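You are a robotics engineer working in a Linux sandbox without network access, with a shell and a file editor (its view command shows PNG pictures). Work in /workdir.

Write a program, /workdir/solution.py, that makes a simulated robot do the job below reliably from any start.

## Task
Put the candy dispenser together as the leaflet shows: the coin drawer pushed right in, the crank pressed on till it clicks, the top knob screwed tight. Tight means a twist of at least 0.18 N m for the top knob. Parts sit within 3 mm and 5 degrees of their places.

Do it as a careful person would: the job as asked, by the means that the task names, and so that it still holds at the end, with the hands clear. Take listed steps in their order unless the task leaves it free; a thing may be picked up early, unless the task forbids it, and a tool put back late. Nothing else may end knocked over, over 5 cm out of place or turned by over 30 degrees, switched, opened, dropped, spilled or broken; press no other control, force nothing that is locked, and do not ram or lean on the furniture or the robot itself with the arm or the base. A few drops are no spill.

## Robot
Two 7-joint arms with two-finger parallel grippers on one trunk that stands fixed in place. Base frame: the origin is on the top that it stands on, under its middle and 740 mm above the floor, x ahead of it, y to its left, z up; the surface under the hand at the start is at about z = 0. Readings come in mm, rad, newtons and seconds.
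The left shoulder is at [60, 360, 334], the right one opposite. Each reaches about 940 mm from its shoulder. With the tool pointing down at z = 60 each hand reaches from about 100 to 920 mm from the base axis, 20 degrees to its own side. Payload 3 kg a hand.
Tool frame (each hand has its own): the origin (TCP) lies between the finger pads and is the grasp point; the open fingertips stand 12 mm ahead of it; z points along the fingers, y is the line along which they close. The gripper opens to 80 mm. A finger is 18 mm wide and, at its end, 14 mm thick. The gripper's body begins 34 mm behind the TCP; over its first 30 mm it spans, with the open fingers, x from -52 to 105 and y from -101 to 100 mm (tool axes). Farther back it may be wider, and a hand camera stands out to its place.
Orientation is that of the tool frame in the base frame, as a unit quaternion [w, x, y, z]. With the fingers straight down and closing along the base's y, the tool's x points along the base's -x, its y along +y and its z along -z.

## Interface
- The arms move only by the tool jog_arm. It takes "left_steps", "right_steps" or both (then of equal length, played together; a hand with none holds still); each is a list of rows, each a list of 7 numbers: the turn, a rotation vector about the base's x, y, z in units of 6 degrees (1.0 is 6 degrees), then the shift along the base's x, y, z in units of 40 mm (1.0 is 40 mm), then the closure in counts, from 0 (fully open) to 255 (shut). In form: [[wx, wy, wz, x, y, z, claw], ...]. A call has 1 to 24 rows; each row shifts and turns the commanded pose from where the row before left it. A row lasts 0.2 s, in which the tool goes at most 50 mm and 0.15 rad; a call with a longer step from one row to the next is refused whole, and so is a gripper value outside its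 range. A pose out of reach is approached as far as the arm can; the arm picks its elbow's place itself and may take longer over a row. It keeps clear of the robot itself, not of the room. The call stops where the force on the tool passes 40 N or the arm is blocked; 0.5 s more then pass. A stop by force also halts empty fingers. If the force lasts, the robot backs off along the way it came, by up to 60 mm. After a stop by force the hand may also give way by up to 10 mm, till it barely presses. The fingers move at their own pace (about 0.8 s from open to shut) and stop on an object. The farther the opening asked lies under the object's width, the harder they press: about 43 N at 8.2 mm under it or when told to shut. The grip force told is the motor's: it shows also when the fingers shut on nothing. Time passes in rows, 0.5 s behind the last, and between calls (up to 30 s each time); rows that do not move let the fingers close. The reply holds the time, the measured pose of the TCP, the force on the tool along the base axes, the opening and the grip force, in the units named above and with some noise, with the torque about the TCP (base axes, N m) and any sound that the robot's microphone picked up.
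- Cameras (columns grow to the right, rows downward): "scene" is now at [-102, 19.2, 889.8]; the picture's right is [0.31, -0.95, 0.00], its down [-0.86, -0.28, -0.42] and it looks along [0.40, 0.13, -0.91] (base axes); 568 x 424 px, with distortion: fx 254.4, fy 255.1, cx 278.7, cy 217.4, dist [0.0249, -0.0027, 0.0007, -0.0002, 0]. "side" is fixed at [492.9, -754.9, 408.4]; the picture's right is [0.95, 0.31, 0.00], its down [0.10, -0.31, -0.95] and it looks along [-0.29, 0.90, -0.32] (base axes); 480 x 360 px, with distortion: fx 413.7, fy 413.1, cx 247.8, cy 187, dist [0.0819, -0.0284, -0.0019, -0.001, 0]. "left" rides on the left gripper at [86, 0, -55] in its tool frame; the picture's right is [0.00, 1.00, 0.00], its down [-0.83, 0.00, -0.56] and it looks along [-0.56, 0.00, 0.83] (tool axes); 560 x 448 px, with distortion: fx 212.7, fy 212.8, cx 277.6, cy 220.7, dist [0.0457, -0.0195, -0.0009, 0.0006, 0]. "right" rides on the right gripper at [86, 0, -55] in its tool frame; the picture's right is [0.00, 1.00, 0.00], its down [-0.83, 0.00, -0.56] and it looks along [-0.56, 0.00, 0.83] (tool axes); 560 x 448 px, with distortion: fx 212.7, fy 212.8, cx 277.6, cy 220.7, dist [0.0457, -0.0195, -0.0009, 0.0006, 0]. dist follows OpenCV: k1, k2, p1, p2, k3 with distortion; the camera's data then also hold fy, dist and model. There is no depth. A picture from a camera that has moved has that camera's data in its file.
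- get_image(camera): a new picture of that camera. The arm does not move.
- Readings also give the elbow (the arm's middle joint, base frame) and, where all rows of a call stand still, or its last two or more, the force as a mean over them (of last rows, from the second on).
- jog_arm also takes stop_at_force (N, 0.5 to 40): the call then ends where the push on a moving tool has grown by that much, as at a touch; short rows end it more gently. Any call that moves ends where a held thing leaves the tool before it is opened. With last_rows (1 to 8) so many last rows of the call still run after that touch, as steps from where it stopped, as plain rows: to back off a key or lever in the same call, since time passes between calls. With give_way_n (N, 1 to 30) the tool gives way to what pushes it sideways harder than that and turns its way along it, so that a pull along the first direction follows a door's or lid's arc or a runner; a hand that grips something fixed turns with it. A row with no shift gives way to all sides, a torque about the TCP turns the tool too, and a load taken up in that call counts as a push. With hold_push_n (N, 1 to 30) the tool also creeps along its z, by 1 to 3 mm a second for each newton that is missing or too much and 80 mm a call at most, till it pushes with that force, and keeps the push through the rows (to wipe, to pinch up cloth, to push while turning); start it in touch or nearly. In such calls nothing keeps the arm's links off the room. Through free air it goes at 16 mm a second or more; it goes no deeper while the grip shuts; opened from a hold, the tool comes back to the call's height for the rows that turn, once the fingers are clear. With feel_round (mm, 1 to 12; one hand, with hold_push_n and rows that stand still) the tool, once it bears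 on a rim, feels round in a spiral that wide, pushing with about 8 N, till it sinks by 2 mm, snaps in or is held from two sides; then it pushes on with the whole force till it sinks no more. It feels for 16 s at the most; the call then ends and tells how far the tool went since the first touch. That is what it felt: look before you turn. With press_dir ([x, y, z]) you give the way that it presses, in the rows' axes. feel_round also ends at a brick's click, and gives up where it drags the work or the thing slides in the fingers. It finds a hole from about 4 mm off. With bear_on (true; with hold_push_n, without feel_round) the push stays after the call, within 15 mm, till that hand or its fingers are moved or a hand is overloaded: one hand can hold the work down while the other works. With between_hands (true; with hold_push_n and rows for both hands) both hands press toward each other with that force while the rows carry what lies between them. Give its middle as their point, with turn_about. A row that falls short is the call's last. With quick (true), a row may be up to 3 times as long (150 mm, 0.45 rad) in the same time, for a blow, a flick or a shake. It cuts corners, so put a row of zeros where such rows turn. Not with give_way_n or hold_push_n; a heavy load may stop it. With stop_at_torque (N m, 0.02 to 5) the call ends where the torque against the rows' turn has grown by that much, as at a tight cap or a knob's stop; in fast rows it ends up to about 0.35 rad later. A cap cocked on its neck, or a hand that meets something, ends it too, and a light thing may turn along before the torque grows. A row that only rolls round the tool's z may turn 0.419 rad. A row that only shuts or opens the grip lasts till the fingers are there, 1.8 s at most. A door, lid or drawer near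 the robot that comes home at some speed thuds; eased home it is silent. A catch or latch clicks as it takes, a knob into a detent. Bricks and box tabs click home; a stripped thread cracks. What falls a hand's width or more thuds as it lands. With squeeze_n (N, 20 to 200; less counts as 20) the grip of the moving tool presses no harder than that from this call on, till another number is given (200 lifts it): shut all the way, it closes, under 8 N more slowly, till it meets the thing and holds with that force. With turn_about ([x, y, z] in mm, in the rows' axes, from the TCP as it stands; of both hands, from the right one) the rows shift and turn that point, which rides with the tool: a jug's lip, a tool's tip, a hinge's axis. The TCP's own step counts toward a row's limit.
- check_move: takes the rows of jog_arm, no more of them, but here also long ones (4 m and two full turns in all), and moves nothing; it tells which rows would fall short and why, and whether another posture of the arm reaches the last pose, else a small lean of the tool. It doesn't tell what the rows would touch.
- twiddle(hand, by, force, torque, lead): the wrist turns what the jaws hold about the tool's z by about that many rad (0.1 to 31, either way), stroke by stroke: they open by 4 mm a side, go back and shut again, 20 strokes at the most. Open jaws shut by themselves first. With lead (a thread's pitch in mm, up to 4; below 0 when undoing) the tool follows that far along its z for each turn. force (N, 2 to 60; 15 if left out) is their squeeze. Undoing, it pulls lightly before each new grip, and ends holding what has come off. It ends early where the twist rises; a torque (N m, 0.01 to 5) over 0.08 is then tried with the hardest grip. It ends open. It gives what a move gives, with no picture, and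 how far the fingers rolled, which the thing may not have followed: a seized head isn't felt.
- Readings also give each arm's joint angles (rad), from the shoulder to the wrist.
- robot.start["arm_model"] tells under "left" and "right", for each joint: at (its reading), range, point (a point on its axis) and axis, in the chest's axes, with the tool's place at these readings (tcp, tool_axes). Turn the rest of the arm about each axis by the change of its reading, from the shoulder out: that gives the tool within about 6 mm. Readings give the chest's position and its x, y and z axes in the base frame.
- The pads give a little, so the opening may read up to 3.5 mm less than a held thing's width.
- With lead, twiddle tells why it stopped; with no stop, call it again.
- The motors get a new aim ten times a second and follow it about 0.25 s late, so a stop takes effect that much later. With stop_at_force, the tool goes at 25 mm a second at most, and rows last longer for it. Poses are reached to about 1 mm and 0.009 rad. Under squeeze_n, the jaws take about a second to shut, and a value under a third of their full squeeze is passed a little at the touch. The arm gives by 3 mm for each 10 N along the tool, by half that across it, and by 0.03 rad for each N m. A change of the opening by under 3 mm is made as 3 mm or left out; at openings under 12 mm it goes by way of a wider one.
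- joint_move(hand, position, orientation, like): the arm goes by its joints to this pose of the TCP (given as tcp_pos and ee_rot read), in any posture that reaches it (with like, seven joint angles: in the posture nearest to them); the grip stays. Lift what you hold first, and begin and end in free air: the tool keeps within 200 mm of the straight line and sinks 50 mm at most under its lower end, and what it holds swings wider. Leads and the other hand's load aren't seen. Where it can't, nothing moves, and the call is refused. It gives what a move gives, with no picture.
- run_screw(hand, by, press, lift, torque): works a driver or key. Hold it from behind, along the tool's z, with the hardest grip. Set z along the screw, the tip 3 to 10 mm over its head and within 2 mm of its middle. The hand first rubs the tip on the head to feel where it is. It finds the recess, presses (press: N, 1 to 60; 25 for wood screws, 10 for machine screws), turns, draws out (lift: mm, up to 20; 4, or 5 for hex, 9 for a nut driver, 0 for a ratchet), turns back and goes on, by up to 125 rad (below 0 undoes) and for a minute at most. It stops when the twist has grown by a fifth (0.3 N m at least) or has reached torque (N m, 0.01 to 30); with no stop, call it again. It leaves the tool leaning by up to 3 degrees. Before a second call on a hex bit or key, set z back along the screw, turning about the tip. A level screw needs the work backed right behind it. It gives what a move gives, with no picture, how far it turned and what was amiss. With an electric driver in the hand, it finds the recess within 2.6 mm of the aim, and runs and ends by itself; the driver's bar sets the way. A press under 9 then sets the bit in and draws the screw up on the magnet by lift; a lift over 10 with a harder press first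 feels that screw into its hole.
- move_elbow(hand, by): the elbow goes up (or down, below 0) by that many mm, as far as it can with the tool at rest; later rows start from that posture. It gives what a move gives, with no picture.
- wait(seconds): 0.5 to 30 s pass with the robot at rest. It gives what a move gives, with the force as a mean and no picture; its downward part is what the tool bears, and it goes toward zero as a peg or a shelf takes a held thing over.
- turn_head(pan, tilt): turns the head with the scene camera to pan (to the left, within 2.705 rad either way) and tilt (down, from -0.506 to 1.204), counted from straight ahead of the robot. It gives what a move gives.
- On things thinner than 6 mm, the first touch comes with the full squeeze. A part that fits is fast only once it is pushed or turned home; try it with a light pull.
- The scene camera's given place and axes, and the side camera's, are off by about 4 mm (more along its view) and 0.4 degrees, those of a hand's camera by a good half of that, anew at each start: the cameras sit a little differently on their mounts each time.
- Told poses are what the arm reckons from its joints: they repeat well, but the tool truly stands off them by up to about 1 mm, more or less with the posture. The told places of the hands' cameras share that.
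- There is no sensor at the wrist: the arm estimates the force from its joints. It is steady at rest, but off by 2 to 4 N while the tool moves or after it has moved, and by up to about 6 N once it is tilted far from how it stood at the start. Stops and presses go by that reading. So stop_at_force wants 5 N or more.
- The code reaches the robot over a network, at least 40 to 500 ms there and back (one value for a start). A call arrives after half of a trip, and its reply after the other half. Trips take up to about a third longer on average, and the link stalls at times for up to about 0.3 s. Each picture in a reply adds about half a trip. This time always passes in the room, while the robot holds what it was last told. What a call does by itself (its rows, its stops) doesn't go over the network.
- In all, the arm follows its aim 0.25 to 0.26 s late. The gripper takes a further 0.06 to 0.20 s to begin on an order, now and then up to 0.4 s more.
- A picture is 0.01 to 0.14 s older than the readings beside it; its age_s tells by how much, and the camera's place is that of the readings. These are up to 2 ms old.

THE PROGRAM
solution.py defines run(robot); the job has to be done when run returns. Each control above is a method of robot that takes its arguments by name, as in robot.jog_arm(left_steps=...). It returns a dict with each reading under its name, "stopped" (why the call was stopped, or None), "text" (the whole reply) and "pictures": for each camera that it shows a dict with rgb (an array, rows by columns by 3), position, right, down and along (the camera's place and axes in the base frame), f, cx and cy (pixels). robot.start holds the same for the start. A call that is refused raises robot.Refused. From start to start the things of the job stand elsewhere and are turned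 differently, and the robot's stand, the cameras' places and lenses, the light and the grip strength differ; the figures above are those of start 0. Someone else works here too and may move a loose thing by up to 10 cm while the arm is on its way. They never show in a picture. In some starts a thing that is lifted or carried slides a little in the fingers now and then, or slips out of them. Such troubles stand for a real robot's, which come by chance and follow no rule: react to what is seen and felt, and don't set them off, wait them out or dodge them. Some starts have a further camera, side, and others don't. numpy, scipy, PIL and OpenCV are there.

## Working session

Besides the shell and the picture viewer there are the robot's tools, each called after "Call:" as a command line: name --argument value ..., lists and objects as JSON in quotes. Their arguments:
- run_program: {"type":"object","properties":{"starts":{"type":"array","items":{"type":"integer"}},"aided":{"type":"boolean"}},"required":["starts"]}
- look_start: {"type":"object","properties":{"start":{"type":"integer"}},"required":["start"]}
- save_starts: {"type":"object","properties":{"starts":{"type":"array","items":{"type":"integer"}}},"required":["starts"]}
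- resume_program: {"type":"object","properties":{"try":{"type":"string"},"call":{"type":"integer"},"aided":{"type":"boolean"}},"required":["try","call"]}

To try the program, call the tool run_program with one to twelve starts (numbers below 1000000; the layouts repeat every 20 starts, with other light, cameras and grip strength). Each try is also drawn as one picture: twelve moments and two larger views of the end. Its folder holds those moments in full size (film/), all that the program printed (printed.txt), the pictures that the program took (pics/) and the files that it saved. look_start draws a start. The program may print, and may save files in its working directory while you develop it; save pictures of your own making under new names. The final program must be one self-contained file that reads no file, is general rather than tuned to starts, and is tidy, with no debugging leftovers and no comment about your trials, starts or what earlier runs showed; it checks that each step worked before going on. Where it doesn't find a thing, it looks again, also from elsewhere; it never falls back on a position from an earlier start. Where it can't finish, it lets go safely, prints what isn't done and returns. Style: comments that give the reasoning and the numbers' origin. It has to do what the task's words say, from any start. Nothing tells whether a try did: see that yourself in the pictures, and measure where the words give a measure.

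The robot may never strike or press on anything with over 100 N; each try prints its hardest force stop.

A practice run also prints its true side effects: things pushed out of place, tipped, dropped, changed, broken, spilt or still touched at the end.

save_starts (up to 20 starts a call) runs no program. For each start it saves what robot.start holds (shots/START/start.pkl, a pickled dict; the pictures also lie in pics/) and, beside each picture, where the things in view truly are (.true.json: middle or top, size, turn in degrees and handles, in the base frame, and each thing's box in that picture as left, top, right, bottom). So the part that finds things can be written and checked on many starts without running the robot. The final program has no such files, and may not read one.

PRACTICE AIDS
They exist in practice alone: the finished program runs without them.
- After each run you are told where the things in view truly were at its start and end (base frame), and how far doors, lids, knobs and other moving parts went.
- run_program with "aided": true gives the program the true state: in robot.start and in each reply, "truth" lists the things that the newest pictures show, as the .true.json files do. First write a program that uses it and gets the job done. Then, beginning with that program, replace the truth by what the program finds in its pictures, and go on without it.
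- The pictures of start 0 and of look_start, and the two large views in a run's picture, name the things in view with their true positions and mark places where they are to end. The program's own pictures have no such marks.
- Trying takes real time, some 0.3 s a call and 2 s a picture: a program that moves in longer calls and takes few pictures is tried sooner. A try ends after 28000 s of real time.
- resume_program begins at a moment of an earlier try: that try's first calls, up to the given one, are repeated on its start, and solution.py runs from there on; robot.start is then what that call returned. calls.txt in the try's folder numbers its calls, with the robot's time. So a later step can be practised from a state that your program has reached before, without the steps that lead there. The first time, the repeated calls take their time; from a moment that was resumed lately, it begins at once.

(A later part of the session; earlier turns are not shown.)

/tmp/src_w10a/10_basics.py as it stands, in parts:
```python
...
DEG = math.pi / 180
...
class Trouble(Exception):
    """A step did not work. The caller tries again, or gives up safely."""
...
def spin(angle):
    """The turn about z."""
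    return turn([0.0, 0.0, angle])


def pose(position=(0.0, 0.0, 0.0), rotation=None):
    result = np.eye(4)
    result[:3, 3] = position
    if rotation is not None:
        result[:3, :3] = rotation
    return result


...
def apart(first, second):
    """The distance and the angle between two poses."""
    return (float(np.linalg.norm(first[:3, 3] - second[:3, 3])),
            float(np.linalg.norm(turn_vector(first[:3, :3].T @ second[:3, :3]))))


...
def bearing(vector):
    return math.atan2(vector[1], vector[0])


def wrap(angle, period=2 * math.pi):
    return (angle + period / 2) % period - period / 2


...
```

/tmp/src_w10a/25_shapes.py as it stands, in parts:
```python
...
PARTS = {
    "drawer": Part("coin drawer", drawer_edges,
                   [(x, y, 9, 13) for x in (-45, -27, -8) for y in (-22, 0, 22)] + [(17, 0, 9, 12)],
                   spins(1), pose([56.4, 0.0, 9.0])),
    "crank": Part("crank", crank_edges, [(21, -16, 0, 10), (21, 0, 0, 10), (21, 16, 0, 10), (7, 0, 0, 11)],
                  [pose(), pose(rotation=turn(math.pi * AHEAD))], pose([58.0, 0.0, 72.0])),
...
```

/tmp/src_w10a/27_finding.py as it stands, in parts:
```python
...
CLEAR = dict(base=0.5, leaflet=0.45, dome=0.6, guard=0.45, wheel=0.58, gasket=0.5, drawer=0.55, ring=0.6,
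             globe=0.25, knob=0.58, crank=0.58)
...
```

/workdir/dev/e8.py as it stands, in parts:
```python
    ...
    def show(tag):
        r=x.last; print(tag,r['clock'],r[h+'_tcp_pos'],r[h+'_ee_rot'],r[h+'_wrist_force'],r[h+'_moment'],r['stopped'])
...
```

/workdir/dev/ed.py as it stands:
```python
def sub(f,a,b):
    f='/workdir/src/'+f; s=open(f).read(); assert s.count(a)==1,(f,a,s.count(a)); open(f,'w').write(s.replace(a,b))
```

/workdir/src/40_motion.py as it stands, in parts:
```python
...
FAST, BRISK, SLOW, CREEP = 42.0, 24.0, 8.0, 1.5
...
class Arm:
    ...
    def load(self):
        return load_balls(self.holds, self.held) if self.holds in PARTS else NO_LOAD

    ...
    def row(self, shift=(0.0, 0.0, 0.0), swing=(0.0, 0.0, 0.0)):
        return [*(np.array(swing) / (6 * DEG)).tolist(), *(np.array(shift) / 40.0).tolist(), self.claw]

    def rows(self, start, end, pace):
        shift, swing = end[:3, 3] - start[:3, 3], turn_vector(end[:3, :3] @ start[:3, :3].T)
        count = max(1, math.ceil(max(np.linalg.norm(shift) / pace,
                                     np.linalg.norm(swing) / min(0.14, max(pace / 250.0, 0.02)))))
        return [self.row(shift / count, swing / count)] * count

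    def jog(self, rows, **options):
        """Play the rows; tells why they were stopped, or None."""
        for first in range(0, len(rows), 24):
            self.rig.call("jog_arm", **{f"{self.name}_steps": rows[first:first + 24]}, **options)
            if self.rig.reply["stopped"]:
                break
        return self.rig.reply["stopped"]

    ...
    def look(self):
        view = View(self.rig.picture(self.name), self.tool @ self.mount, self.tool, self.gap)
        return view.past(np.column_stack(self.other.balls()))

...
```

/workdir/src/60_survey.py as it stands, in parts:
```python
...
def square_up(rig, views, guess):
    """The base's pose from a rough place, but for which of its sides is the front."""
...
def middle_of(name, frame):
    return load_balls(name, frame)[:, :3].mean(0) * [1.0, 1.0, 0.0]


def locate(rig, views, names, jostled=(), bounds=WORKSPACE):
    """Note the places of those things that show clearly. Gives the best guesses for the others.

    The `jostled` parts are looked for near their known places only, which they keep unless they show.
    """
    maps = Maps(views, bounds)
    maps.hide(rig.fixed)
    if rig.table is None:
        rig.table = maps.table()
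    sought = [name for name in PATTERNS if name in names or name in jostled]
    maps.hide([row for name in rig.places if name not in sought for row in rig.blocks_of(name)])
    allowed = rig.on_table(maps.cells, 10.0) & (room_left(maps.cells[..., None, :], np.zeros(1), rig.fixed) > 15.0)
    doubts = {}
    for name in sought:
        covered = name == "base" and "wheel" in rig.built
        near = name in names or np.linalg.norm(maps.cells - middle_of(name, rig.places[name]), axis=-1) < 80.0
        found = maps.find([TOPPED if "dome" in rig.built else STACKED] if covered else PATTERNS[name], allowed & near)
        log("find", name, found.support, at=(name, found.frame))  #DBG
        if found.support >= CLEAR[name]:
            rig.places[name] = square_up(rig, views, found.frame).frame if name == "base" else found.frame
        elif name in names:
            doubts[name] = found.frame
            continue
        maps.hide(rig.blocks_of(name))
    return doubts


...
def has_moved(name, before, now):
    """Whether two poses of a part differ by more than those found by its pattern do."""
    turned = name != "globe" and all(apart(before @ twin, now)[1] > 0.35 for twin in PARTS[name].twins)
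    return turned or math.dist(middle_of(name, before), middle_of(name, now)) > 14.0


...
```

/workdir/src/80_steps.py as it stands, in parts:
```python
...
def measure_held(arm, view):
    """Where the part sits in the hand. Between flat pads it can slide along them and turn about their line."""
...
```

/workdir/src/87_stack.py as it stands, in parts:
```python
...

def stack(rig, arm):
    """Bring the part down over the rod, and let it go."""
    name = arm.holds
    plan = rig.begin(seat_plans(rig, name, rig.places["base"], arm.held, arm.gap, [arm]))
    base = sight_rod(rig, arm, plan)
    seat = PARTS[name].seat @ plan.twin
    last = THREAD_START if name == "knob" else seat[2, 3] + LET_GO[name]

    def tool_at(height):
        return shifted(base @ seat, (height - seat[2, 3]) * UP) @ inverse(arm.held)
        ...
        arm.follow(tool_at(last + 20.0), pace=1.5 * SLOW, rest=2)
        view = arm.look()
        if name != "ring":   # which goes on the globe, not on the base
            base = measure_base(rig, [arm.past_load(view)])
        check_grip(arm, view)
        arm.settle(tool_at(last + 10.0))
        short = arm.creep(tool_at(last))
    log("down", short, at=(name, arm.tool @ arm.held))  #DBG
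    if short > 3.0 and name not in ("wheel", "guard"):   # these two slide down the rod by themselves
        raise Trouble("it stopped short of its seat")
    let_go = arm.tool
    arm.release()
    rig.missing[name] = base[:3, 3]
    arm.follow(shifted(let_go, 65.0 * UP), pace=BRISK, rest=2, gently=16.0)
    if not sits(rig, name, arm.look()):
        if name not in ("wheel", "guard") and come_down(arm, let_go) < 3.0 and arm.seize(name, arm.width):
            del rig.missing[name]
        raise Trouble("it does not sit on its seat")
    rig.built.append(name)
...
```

```bash
cd /workdir && sed -n 1,195p src/27_finding.py; cat dev/vis.py | head -30
```

```text
# ---------------------------------------------------------------------------
# Finding things: each has a pattern of colours that is slid over maps of the table
# ---------------------------------------------------------------------------

CELL = 3.0                                       # of the maps
WORKSPACE = np.array([[-60.0, -780.0], [720.0, 780.0]])


def ramp(value, low, high):
    return np.clip((value - low) / (high - low), 0.0, 1.0)


def table_colour(view, logs):
    """The table's own colour throughout the picture: its sheen makes it paler in places."""
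    ground = np.stack(np.meshgrid(np.arange(60, 620, 8), np.arange(-560, 561, 8), [0]), -1).reshape(-1, 3)
    pixels = view.pixels(ground)
    samples = view.sample(pixels[view.inside(pixels) & ~view.hidden(ground)][None], logs)[0]
    greenness = samples[:, 1] - samples[:, ::2].mean(1)
    usual = np.median(samples[greenness > 0.6 * np.percentile(greenness, 85)], 0)
    small = cv2.resize(logs, None, fx=1 / 8, fy=1 / 8, interpolation=cv2.INTER_AREA) - usual
    local = np.zeros_like(small)
    for _ in range(4):
        off = small - local
        like = (np.abs(off[..., ::2] - off[..., 1:2]).max(2) < 0.04) & (np.abs(off[..., 1]) < 0.4)
        weight = np.repeat(like[..., None], 3, 2).astype(np.float32)
        local = cv2.GaussianBlur(weight * small, (0, 0), 5.0) / (cv2.GaussianBlur(weight, (0, 0), 5.0) + 0.03)
    return usual + cv2.resize(local, logs.shape[1::-1])


def colour_kinds(view):
    """How well each pixel goes with each kind of surface, from 0 to 1.

    Light and colour cast differ, so colours are taken against the table's, in logarithms.
    """
    logs = np.log(view.smooth + 4.0)
    logs -= table_colour(view, logs)
    bright, redder, bluer = logs[..., 1], logs[..., 0] - logs[..., 1], logs[..., 2] - logs[..., 1]
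    red = ramp(redder, 0.5, 0.9)
    yellow = ramp(redder - bluer, 0.2, 0.45) * (1 - red) * ramp(bright, -0.8, -0.45)
    plain = (1 - red) * (1 - yellow)
    # Shadows darken the table but leave it green; where it is very dark or very bright, hue tells nothing.
    neutral = plain * np.max([ramp(redder + bluer, 0.08, 0.22), ramp(bright, 0.45, 0.7), ramp(-bright, 1.2, 1.6)], 0)
    return dict(red=red, yellow=yellow, table=plain - neutral, black=neutral * ramp(-bright, 0.05, 0.35),
                grey=neutral * ramp(bright, -0.8, -0.45), white=neutral * ramp(bright, -0.05, 0.25),
                haze=plain * ramp(bright, -0.8, -0.45) * ramp(bluer, 0.005, 0.07))


def hoops(*radii):
    return np.array([radius * level(angle)[:2] for radius in radii
                     for angle in np.linspace(0.0, 2 * math.pi, max(6, round(radius)), endpoint=False)])


def patch(x0, x1, y0, y1):
    return np.array([(x, y) for x in np.arange(x0, x1 + 0.1, CELL) for y in np.arange(y0, y1 + 0.1, CELL)])


def both_sides(points):
    return np.concatenate([points, points * [1.0, -1.0]])


def quarters(kind, z, points):
    """Clues that ask for the kind on every side: the edge of a large thing would satisfy half of a whole hoop."""
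    side = 2 * (points[:, 0] > 0) + (points[:, 1] > 0)
    return [(kind, z, points[side == k], True) for k in range(4)]


def spokes(first, half):
    return np.array([radius * level((first + third + side) * DEG)[:2]
                     for third in (0, 120, 240) for side in (-half, 0, half) for radius in (21, 27)])


class Pattern:
    """A way for a thing to lie. `rest` is its pose then, `turns` are the bearings that differ.

    Each clue gives a kind of surface, the height and the points at which it is looked for,
    and whether it must be there or must not.
    """

    def __init__(self, clues, turns=(0.0,), rest=None):
        self.clues, self.turns, self.rest = clues, np.array(turns) * DEG, pose() if rest is None else rest


ALL_ROUND = range(0, 360, 10)
PATTERNS = {   # the large ones first, since what is found hides what lies behind it
    "base": [Pattern([("red", 120, hoops(24, 38, 48), True), ("red", 120, hoops(70, 88), False)])],
    "leaflet": [Pattern([("white", 0, patch(-204, 204, -91, -82), True), ("table", 0, patch(-204, 204, -111, -102), True),
                         *(("table", 0, patch(side * 228 - 12, side * 228 + 12, -105, -90), True) for side in (-1, 1))],
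                        range(0, 360, 3))],
    "dome": [Pattern([("red", 8, hoops(20, 32, 42), True), ("table", 8, hoops(54, 60), True)])],
    "guard": [Pattern([("yellow", 0, hoops(37), True), ("yellow", 0, spokes(60, 9), True),
                       ("yellow", 0, np.concatenate([spokes(0, 28), hoops(47)]), False)], range(0, 120, 8))],
    "wheel": [Pattern([("white", 8, hoops(37), True), ("white", 8, spokes(60, 22), True),
                       ("white", 8, spokes(0, 14), False), ("table", 8, hoops(50), True)], range(0, 120, 8))],
    "gasket": [Pattern([("black", 8, hoops(44.5), True), ("table", 8, hoops(15, 30), True), ("table", 8, hoops(58), True)])],
    "drawer": [Pattern([("black", 16, patch(-51, 0, -26, 26), True), ("black", 16, patch(8, 23, -4.5, 4.5), True),
                        ("table", 16, both_sides(patch(12, 27, 16, 31)), True),
                        ("table", 16, np.concatenate([both_sides(patch(-51, -9, 37, 40)), patch(-65, -62, -27, 27)]), True)],
                       ALL_ROUND)],
    "ring": [Pattern([("grey", 8, hoops(37.6), True), ("table", 8, hoops(8, 16, 25), True), ("table", 8, hoops(50), True)])],
    "globe": [Pattern([*quarters("haze", 50, hoops(38, 46, 54)), ("table", 50, hoops(76, 86), True)])],
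    "knob": [Pattern([("grey", 22, hoops(3, 7, 10), True), *quarters("table", 22, hoops(20, 23, 27))])],
    "crank": [Pattern([("grey", 16, patch(6, 9, -19.5, 19.5), True), ("grey", 16, patch(-9, -3, -3, 3), True),
                       ("table", 16, both_sides(patch(-12, -6, 15, 24)), True), ("table", 16, patch(20, 23, -24, 24), True),
                       ("table", 16, both_sides(patch(0, 15, 31, 34)), True), ("table", 16, patch(-27, -21, -12, 12), True)],
                      ALL_ROUND, pose([-13.0, 0.0, 11.7], turn(11 * DEG * ASIDE))),   # it lies with its hub raised
              Pattern([("grey", 28, patch(-3, 3, -19.5, 19.5), True), ("grey", 28, both_sides(patch(-3, 3, 15, 21)), True),
                       *(("table", 28, patch(side * 15 - 1.5, side * 15 + 1.5, -24, 24), True) for side in (-1, 1)),
                       *(("table", 28, patch(-6, 6, side * 32 - 1.5, side * 32 + 1.5), True) for side in (-1, 1))],
                      range(0, 180, 10), pose(rotation=turn(-90 * DEG * ASIDE)))],    # or stands on its hub
}
# The base once its top is covered by the wheel, and once the dome is on.
STACKED = Pattern([("red", 120, hoops(50, 53), True), ("table", 120, hoops(15, 30, 42), False), ("red", 120, hoops(70, 88), False)])
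TOPPED = Pattern([("red", 238, hoops(20, 32, 42), True), ("red", 238, hoops(60, 70), False)])

# The score from which a find is trusted: between the best false and the worst true one in survey pictures.
CLEAR = dict(base=0.5, leaflet=0.45, dome=0.6, guard=0.45, wheel=0.58, gasket=0.5, drawer=0.55, ring=0.6,
             globe=0.25, knob=0.58, crank=0.58)


class Maps:
    """What the views show on level planes over a part of the table."""

    def __init__(self, views, bounds=WORKSPACE):
        self.views = views
        self.cells = np.stack(np.meshgrid(*(np.arange(low, high, CELL) for low, high in bounds.T), [0.0], indexing="ij"),
                              -1)[:, :, 0]
        self.kinds = [colour_kinds(view) for view in views]
        self.blocks, self.planes = [], {}

    def hide(self, blocks):
        """From now on, leave out what lies in or behind these blocks."""
        self.blocks += [(*row[:5], row[5] + 6.0, row[6]) for row in blocks]   # their places are not known better

    def plane(self, z):
        """For each view, the cells' pixels and how much it counts there: most where it looks straight down."""
        points = self.cells + z * UP
        sparse = points[1::3, 1::3]

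        def share(hidden):
            return cv2.resize(1.0 - hidden.reshape(sparse.shape[:2]).astype(np.float32), points.shape[1::-1])

        if z not in self.planes:
            pixels = [view.pixels(points) for view in self.views]
            self.planes[z] = pixels, [share(view.hidden(sparse.reshape(-1, 3), margin=3.0)) * view.inside(at)
                                      * unit(view.eye - points)[..., 2].astype(np.float32) ** 4
                                      for view, at in zip(self.views, pixels)], 0
        pixels, weights, done = self.planes[z]
        weights = [weight * share(behind_blocks(sparse.reshape(-1, 3), view.eye, self.blocks[done:]))
                   for view, weight in zip(self.views, weights)]
        self.planes[z] = pixels, weights, len(self.blocks)
        return pixels, weights

    def layer(self, kind, z):
        """The weighted sum of that kind over the views, and the sum of the weights."""
        pixels, weights = self.plane(z)
        return (sum(weight * view.sample(at, kinds[kind])
                    for view, kinds, at, weight in zip(self.views, self.kinds, pixels, weights)), sum(weights))

    def find(self, patterns, allowed):
        """The pose at which one of the patterns fits best among the allowed cells; its support is 1 at best."""
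        best = Fit(None, 0.0, 0)
        for pattern in patterns:
            layers = {(kind, z): self.layer(kind, z) for kind, z in {clue[:2] for clue in pattern.clues}}
            for angle in pattern.turns:
                score = allowed.astype(np.float32)
                for kind, z, points, wanted in pattern.clues:
                    offsets = np.round(points @ spin(angle)[:2, :2].T / CELL).astype(int)
                    half = np.abs(offsets).max(0)
                    kernel = np.zeros(2 * half + 1, np.float32)
                    np.add.at(kernel, tuple((offsets + half).T), 1.0 / len(offsets))
                    there, seen = (cv2.filter2D(image, -1, kernel, borderType=cv2.BORDER_CONSTANT)
                                   for image in layers[kind, z])
                    share = (there + 0.02 * (kind == "table")) / (seen + 0.03)   # what is not seen may well be table
                    score *= share if wanted else 1 - share
                cell = np.unravel_index(np.argmax(score), score.shape)
                if score[cell] > best.support:
                    best = Fit(pose(self.cells[cell], spin(angle)) @ pattern.rest, float(score[cell]), 0)
        return best

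    def table(self):
        """The corners of the table's top: the hull of the largest green patch."""
        there, seen = self.layer("table", 0)
        green = cv2.morphologyEx((there > 0.6 * seen + 0.02).astype(np.uint8), cv2.MORPH_OPEN, np.ones((9, 9), np.uint8))
        _, labels, stats, _ = cv2.connectedComponentsWithStats(green)
        patch_cells = self.cells[labels == 1 + np.argmax(stats[1:, cv2.CC_STAT_AREA])]
        return cv2.convexHull(patch_cells[:, :2].astype(np.float32))[:, 0]


def depth_within(corners, points):
    """How far inside a convex polygon the points are."""
    sides = unit(np.roll(corners, -1, 0) - corners)
    inward = sides[:, ::-1] * [-1.0, 1.0]
    return (points[..., :2] @ inward.T - (corners * inward).sum(1)).min(-1)
import sys,glob,pickle,json; sys.path.insert(0,'/workdir/dev')
from mont import mont
for _f in sorted(glob.glob('/workdir/src/*.py')): exec(compile(open(_f).read(),_f,'exec'))
np.set_printoptions(precision=2,suppress=True,linewidth=200)
def draw(view,shape,frame,size=None,scale=4,hide=True,flip=True,extra=()):
    e=shape(carry(inverse(frame),view.eye),frame[2,:3]).placed(frame)
    if hide: e=e.only(~view.hidden(e.point))
    px=view.pixels(e.point); px=px[view.inside(px)]
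    if len(px)==0: px=np.array([view.centre])
    c=(px.min(0)+px.max(0))/2; r=max((px.max(0)-px.min(0)).max()/2*1.2,20)
    S=size or int(2*r*scale); s=S/(2*r)
    M=np.array([[s,0,S/2-s*c[0]],[0,s,S/2-s*c[1]]])
    im=cv2.warpAffine(view.rgb,M,(S,S),flags=cv2.INTER_CUBIC)
    for p in px@M[:,:2].T+M[:,2]: cv2.circle(im,(int(p[0]*16),int(p[1]*16)),16,(0,255,255),-1,cv2.LINE_AA,4)
    return im[::-1,::-1].copy() if flip else im
def told(pic): return pose(pic['position'],Rotation.from_matrix(np.array([pic['right'],pic['down'],pic['along']]).T).as_matrix())
def LV(f):
    d=pickle.load(open(f if f.endswith('.pkl') else f+'.pkl','rb')); return View(d,d['camera'],d['tool'],d['gap'])
def plane(v,o,a,b,ar,br,s,grid=None):
    u=np.arange(ar[0],ar[1],s); w=np.arange(br[1],br[0],-s)
    P=np.asarray(o,float)+u[None,:,None]*np.asarray(a,float)+w[:,None,None]*np.asarray(b,float)
    m=v.pixels(P).astype(np.float32)
    im=cv2.remap(v.rgb,m[...,0],m[...,1],cv2.INTER_CUBIC)
    im=(255*(im/255.)**0.6).astype(np.uint8)
    if grid:
        ov=im.copy()
        for g in np.arange(np.ceil(ar[0]/grid)*grid,ar[1],grid):
            X=int(round((g-ar[0])/s)); cv2.line(ov,(X,0),(X,im.shape[0]),(0,255,255),1)
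        for g in np.arange(np.ceil(br[0]/grid)*grid,br[1],grid):
            Y=int(round((br[1]-g)/s)); cv2.line(ov,(0,Y),(im.shape[1],Y),(0,255,255),1)
```

```bash
cd /workdir && python3 -c "
import pickle,cv2
d=pickle.load(open('runs/043_start147/v023.pkl','rb')); cv2.imwrite('/tmp/a1.png',cv2.resize(d['rgb'][...,::-1],None,fx=1.6,fy=1.6))"
```

```text
(no output)
```

View /tmp/a1.png

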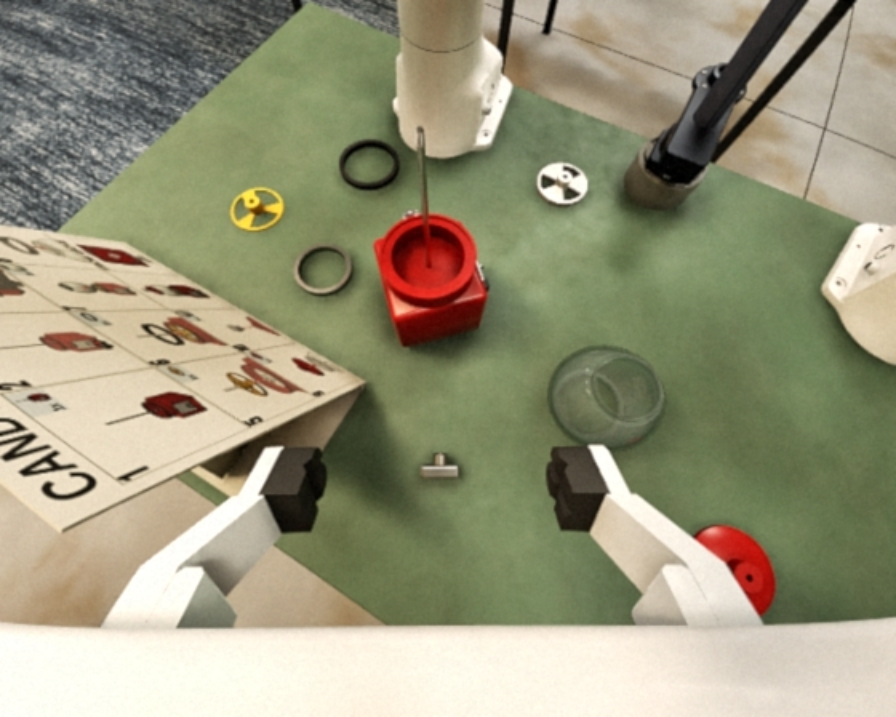

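```bash
cd /workdir && python3 - <<'E'
exec(open('/workdir/dev/ed.py').read())
sub('60_survey.py','''        if found.support >= CLEAR[name]:
            rig.places[name] = square_up(rig, views, found.frame).frame if name == "base" else found.frame
        elif name in names:
            doubts[name] = found.frame
            continue
''','''        if found.support < CLEAR[name] and name in names:
            doubts[name] = found.frame
            continue
        if name in names or found.support >= CLEAR[name] and has_moved(name, rig.places[name], found.frame):
            rig.places[name] = square_up(rig, views, found.frame).frame if name == "base" else found.frame
''')
sub('60_survey.py','''which they keep unless they show.''','''which they keep unless they show elsewhere.''')
sub('60_survey.py','''    turned = name != "globe" and all(apart(before @ twin, now)[1] > 0.35 for twin in PARTS[name].twins)
    return turned or math.dist(middle_of(name, before), middle_of(name, now)) > 14.0
''','''    distance = math.dist(middle_of(name, before), middle_of(name, now))
    if name == "globe":   # being clear, it shows only vaguely
        return distance > 26.0
    return distance > 14.0 or all(apart(before @ twin, now)[1] > 0.35 for twin in PARTS[name].twins)
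''')
E
for f in runs/043_start*/log.txt runs/037_start*/printed.txt; do grep -B1 "seated \(wheel\|guard\)" $f | grep -v "^--" | sed 's/.*down \([0-9.]*\) .*yaw \(.*\)/down \1 yaw \2 ->/; s/.*seated \([a-z]*\) .*\] \[\(.*\)\] \([0-9.]*\) .*yaw \(.*\)/\1 est[\2] true \4;/' | tr '\n' ' '; echo; done
```

```text
down 0.00 yaw -0 -> wheel est[-0.2 -0.3  0.3] true 1; down 0.00 yaw 1 -> guard est[ 0.2 -0.2  1.4] true 1; 
down 0.00 yaw 1 -> wheel est[-0.3 -0.1  1.7] true 2; down 0.00 yaw -1 -> guard est[ 0.1 -0.  -1. ] true -1; 
down 0.00 yaw -1 -> wheel est[-0.5 -0.6 -1.9] true -1; down 0.00 yaw 4 -> guard est[ 0.1 -0.5  5.2] true 5; 
down 0.00 yaw -0 -> wheel est[ 0.6 -0.4 -0.1] true -0; down 0.00 yaw -0 -> guard est[-0.  -0.2 -0.1] true -0; 
down 0.00 yaw -0 -> wheel est[-0.4  1.  -0.5] true -0; down 0.00 yaw -0 -> guard est[-0.2  0.1 -0.9] true -1; 
down 0.00 yaw 1 -> wheel est[ 0.  -0.1  0.2] true 0; down 0.00 yaw -1 -> guard est[ 0.2  0.4 -0.8] true -0; 
down 0.00 yaw 1 -> wheel est[-0.2  0.3  1.5] true 1; down 0.00 yaw -5 -> guard est[-0.3  0.4 -6.1] true -6; 
down 0.00 yaw -0 -> wheel est[-0.4 -0.2 -0.8] true -1; down 0.00 yaw -0 -> guard est[-0.3 -0.3  5.9] true 6; 
down 0.00 yaw -0 -> wheel est[ 0.3 -0.   0.7] true 1; down 0.00 yaw -0 -> guard est[0.1 0.2 0.7] true 0; 
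down 0.00 yaw 0 -> wheel est[-0.   0.2  0.3] true 0; down 0.00 yaw -6 -> guard est[ 0.4  0.3 -8.3] true -8; 

down 0.00 yaw 0 -> wheel est[ 0.3  0.1 -0.3] true -1; down 0.00 yaw 4 -> guard est[-0.   0.5  4.4] true 5; 
down 0.00 yaw -0 -> wheel est[ 0.1  0.1 -0.1] true -0; down 0.00 yaw -0 -> guard est[ 0.2 -0.2 -0.9] true -1; 
```

```bash
cd /workdir && python3 - <<'E'
exec(open('/workdir/dev/ed.py').read())
sub('87_stack.py','''def stack(rig, arm):
''','''def turn_back(arm, seat):
    """A hub rolls between the pads on its way down the rod. Turn the part's holes back to where they belong."""
    for _ in range(3):
        error = wrap(bearing(seat[:3, 0]) - bearing((arm.tool @ measure_held(arm, arm.look()))[:3, 0]), 120 * DEG)
        log("rolled", error / DEG)  #DBG
        if abs(error) < 1.5 * DEG:
            return
        arm.jog(arm.rows(pose(), pose(rotation=spin(np.clip(error, -0.2, 0.2))), SLOW) + [arm.row()] * 2)


def stack(rig, arm):
''')
sub('87_stack.py','''    if short > 3.0 and name not in ("wheel", "guard"):   # these two slide down the rod by themselves
        raise Trouble("it stopped short of its seat")
''','''    if name in ("wheel", "guard"):   # these two slide the rest of the way by themselves
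        turn_back(arm, base @ seat)
    elif short > 3.0:
        raise Trouble("it stopped short of its seat")
''')
E
grep -n "STEP\|take\|in hand" runs/043_start149/log.txt | grep -A3 "guard plate" | cut -c1-120; grep -n "v4[0-9] " runs/043_start149/full.txt | sed -n 1,40p | cut -c1-110 | tail -22
```

```text
137: 594/148 v40 STEP putting on the guard plate
138: 599/150 v40 take guard right lean 47 cost 0.26
143: 628/151 v44 in hand guard 20.30 (0.83, 151, array([-0.3,  0.1,  0.6]), array([ 0. , -0.1, -0. ])) (0.84, 151, array
147: 647/152 v45 STEP putting on the globe gasket
272:630.1 v44 jog_arm right 4 rows d=[-79.5 -32.8   0.9] claw 255  | pos [208.5, -1.9, 307.5] F [0.8, -1.6, 0.
273:631.7 v44 jog_arm right 5 rows d=[  0.1  -0.1 -16. ] claw 255  | pos [208.7, -1.8, 291.6] F [-0.5, -1.8, 0
274:634.7 v44 jog_arm right 16 rows d=[ -0.1  -0.2 -14.1] claw 255 {'stop_at_force': 6.0} | pos [208.8, -2.1, 
275:637.1 v44 jog_arm right 9 rows d=[-0.2  0.1 -7.2] claw 255 {'stop_at_force': 6.0} | pos [209.1, -2.0, 277.
276:641.9 v44 jog_arm right 21 rows d=[ -0.5   0.  -79.7] claw 255 {'stop_at_force': 8.0} | pos [208.5, -1.9, 
277:642.9 v44 jog_arm right 1 rows d=[0. 0. 0.] claw 135  | pos [208.5, -1.9, 197.4] F [0.5, -0.8, 0.3] M [-0.
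278:644.9 v44 jog_arm right 7 rows d=[ 0.  0. 65.] claw 135  | pos [208.9, -2.0, 262.2] F [0.2, -0.2, 0.6] M [
279:646.7 v45 jog_arm right 5 rows d=[ 0.   0.  69.2] claw 135  | pos [208.9, -1.9, 332.5] F [1.3, -2.3, 1.2] 
280:651.7 v45 joint_move left   | pos [515.8, 450.5, 340.1] F [-0.4, -1.5, -0.6] M [0.0, -0.15, 0.12] gap 38.2
281:653.0 v45 jog_arm left 3 rows d=[-0.3 -0.5  0.1] claw 153  | pos [514.7, 449.8, 340.5] F [-0.4, -1.5, -0.6
282:655.6 v46 jog_arm left 9 rows d=[   0.8    0.2 -259.3] claw 153  | pos [515.7, 449.9, 81.1] F [-0.3, -1.4,
283:657.5 v47 jog_arm left 5 rows d=[  1.1   0.1 -38.9] claw 153  | pos [517.2, 449.7, 42.5] F [-0.2, -0.8, 0.
284:660.5 v47 jog_arm left 12 rows d=[ -0.4   0.3 -26.3] claw 153 {'stop_at_force': 8.0} | pos [517.2, 449.5, 
285:661.7 v47 jog_arm left 1 rows d=[0. 0. 0.] claw 255  | pos [517.2, 449.5, 16.4] F [-0.5, 0.2, -0.1] M [0.0
286:665.5 v47 jog_arm left 16 rows d=[ -2.5   0.3 324.1] claw 255  | pos [514.5, 451.0, 340.7] F [0.4, -0.6, -
287:667.9 v47 joint_move right   | pos [413.9, -304.3, 454.9] F [-0.3, -1.2, 0.0] M [-0.05, -0.28, -0.24] gap 
288:669.6 v47 joint_move right   | pos [290.1, -640.0, 470.0] F [-1.5, 0.5, 0.4] M [-0.03, -0.18, 0.01] gap 37
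289:672.4 v47 joint_move left   | pos [277.6, 50.1, 340.3] F [0.0, -0.9, -0.1] M [-0.08, -0.03, -0.07] gap 5.2
290:674.7 v47 jog_arm left 4 rows d=[ -1.   -0.6 -36. ] claw 255  | pos [275.5, 48.4, 304.1] F [-0.3, -1.0, -0
291:676.9 v48 jog_arm left 7 rows d=[   1.1 -102.9    0.2] claw 255  | pos [276.3, -54.5, 304.5] F [-0.3, -1.8
292:678.9 v49 jog_arm left 5 rows d=[-66.   97.5  -0.1] claw 255  | pos [210.3, 44.1, 304.1] F [0.7, 0.0, -0.2
293:682.3 v49 jog_arm left 14 rows d=[  -0.    -1.1 -143.2] claw 255  | pos [210.6, 42.6, 161.6] F [-0.7, -1.0
```

```bash
cd /workdir && ls && wc -l src/*.py && cat build.sh && cat dev/log.py && ls runs | tail -20
```

```text
build.sh
dev
old
pics
runs
shots
solution.py
src
start0
   102 src/10_basics.py
   364 src/20_edges.py
   195 src/25_shapes.py
   195 src/27_finding.py
   157 src/30_arms.py
   387 src/40_motion.py
   105 src/50_rig.py
   216 src/60_survey.py
   147 src/70_grips.py
   124 src/75_plans.py
   106 src/77_station.py
   193 src/80_steps.py
   138 src/85_front.py
   122 src/87_stack.py
    86 src/90_run.py
  2637 total
#!/bin/bash
cd /workdir; cat src/*.py "$@" > solution.py; python3 -c "import ast;ast.parse(open('solution.py').read())"


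import pickle,time
np.set_printoptions(precision=1,suppress=True,linewidth=200)
NAMES={'candy dispenser base':'base','coin drawer':'drawer','dispenser crank':'crank','dispensing wheel':'wheel','guard plate':'guard','globe gasket':'gasket','dispenser globe':'globe','top ring':'ring','dispenser dome':'dome','top knob':'knob','leaflet':'leaflet'}
MID=dict(base=[3,0,134],drawer=[-14,0,11],crank=[14,0,0],wheel=[0,0,11],guard=[0,0,9],gasket=[0,0,4.7],globe=[0,0,52.5],ring=[0,0,5.5],dome=[0,0,14],knob=[0,0,13],leaflet=[0,0,133])
_S=dict(T={},n=0,rig=None,t0=time.process_time(),stamp={})
def log(*a,at=None,dump=None):
    g=_S['rig']
    if dump is not None:
        _S['d']=_S.get('d',0)+1; a=a+('[d%02d]'%_S['d'],)
        pickle.dump(dict(reply={k:v for k,v in g.reply.items() if k not in('pictures',)},start={k:v for k,v in g.robot.start.items() if k!='pictures'},places=g.places,built=g.built,missing=g.missing,table=g.table,setbacks=g.setbacks,
          arms=[{k:getattr(m,k) for k in('holds','held','width','came_from','way_back','barred','mount','claw')} for m in g.arms],plan=(dump.arm.name,dump.way,dump.path) if dump!=1 else None),open('d%02d.pkl'%_S['d'],'wb'))
    s=' '.join('%.2f'%x if isinstance(x,(float,np.floating)) else str(x) for x in a)
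    if at and at[1] is not None and at[0] in _S['T']:
        n,F=at; t=_S['T'][n]; d=np.array(t['centre'])-carry(F,MID[n])
        s+=' | true-est %s'%d
        if n in('base','drawer','crank','wheel','guard'): s+=' yaw %.0f'%(wrap(t['yaw']*DEG-(90*DEG if n in('base','drawer','crank') else 0)-bearing(F[:3,1])+90*DEG,(120 if n in('wheel','guard') else 180 if n=='crank' else 360)*DEG)/DEG)
        if _S['stamp'][n]!=_S['n']: s+=' (old)'
    s='%4.0f/%3.0f v%d '%(g.reply.get('clock',0) if g else 0,time.process_time()-_S['t0'],_S['n'])+s
    open('log.txt','a').write(s+'\n')
    if a[0] in ('SETBACK','END','AFTER','TRUTH'): print(s[:150],flush=True)
def _take(r):
    for t in r.get('truth',[]): _S['T'][NAMES[t['name']]]=t; _S['stamp'][NAMES[t['name']]]=_S['n']
_init=Rig.__init__
def _i(s,robot): _init(s,robot); _S['rig']=s; _take(robot.start)
Rig.__init__=_i
def _picture(s,cam):
    r=s.robot.get_image(camera=cam); _S['n']+=1; _take(r); return r['pictures'][cam]
Rig.picture=_picture
_call=Rig.call
def _c(s,name,**k):
    try: _call(s,name,**k)
    finally:
        with open('full.txt','a') as f:
            h=k.get('hand') or ('left' if 'left_steps' in k else 'right'); r=s.reply
            rows=k.get(h+'_steps'); o={a:b for a,b in k.items() if not a.endswith('_steps') and a not in('like','orientation','position','hand')}
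            f.write('%.1f v%d %s %s %s %s | pos %s F %s M %s gap %s | %s\n'%(r.get('clock',0),_S['n'],name,h,'' if rows is None else '%d rows d=%s claw %.0f'%(len(rows),np.sum(rows,0)[3:6]*40,rows[-1][6]),o or '',r.get(h+'_tcp_pos'),r.get(h+'_wrist_force'),r.get(h+'_moment'),r.get(h+'_finger_gap'),r.get('stopped') or ''))
        if s.reply.get('truth'): _take(s.reply)
        for l in s.reply['text'].split('\n'):
            if l.startswith('heard') or 'felt' in l or ('stopped' in l and 'as much as was asked' not in l and 'twist' not in l): log('   >',l[:200])
Rig.call=_c
_look=Arm.look
def _l(s):
    v=_look(s); g=s.rig
    pickle.dump(dict(arm=s.name,rgb=v.rgb,f=v.focal[0],fy=v.focal[1],cx=v.centre[0],cy=v.centre[1],dist=v.dist,camera=v.camera,tool=v.tool,gap=v.gap,holds=s.holds,held=s.held,places=dict(g.places),built=list(g.built),T={k:t for k,t in _S['T'].items() if _S['stamp'][k]==_S['n']},other=s.other.balls(),table=g.table),open('v%03d.pkl'%_S['n'],'wb'))
    return v
Arm.look=_l
_cf=Arm.can_follow
def _can(s,goals):
    rb=s.rig.robot; poses=[s.tool,*goals]
    rows=[s.row(e[:3,3]-b[:3,3],turn_vector(e[:3,:3]@b[:3,:3].T)) for b,e in zip(poses,poses[1:])]
    t=rb.check_move(**{f"{s.name}_steps":rows})['text']; ok="would fall short" not in t
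    if not ok: log('   > check',s.name,goals[-1][:3,3],'head %.0f lean %.0f'%(bearing(goals[-1][:3,0])/DEG,math.asin(goals[-1][2,0])/DEG),s.joints,t.replace('\n',' ')[:330])
    return ok
Arm.can_follow=_can
037_start137
037_start138
037_start139
038_start140
038_start145
039_start140
040_start140
041_start140
042_start140
043_start141
043_start142
043_start143
043_start144
043_start146
043_start147
043_start148
043_start149
044_start149
045_start149
046_start149
```

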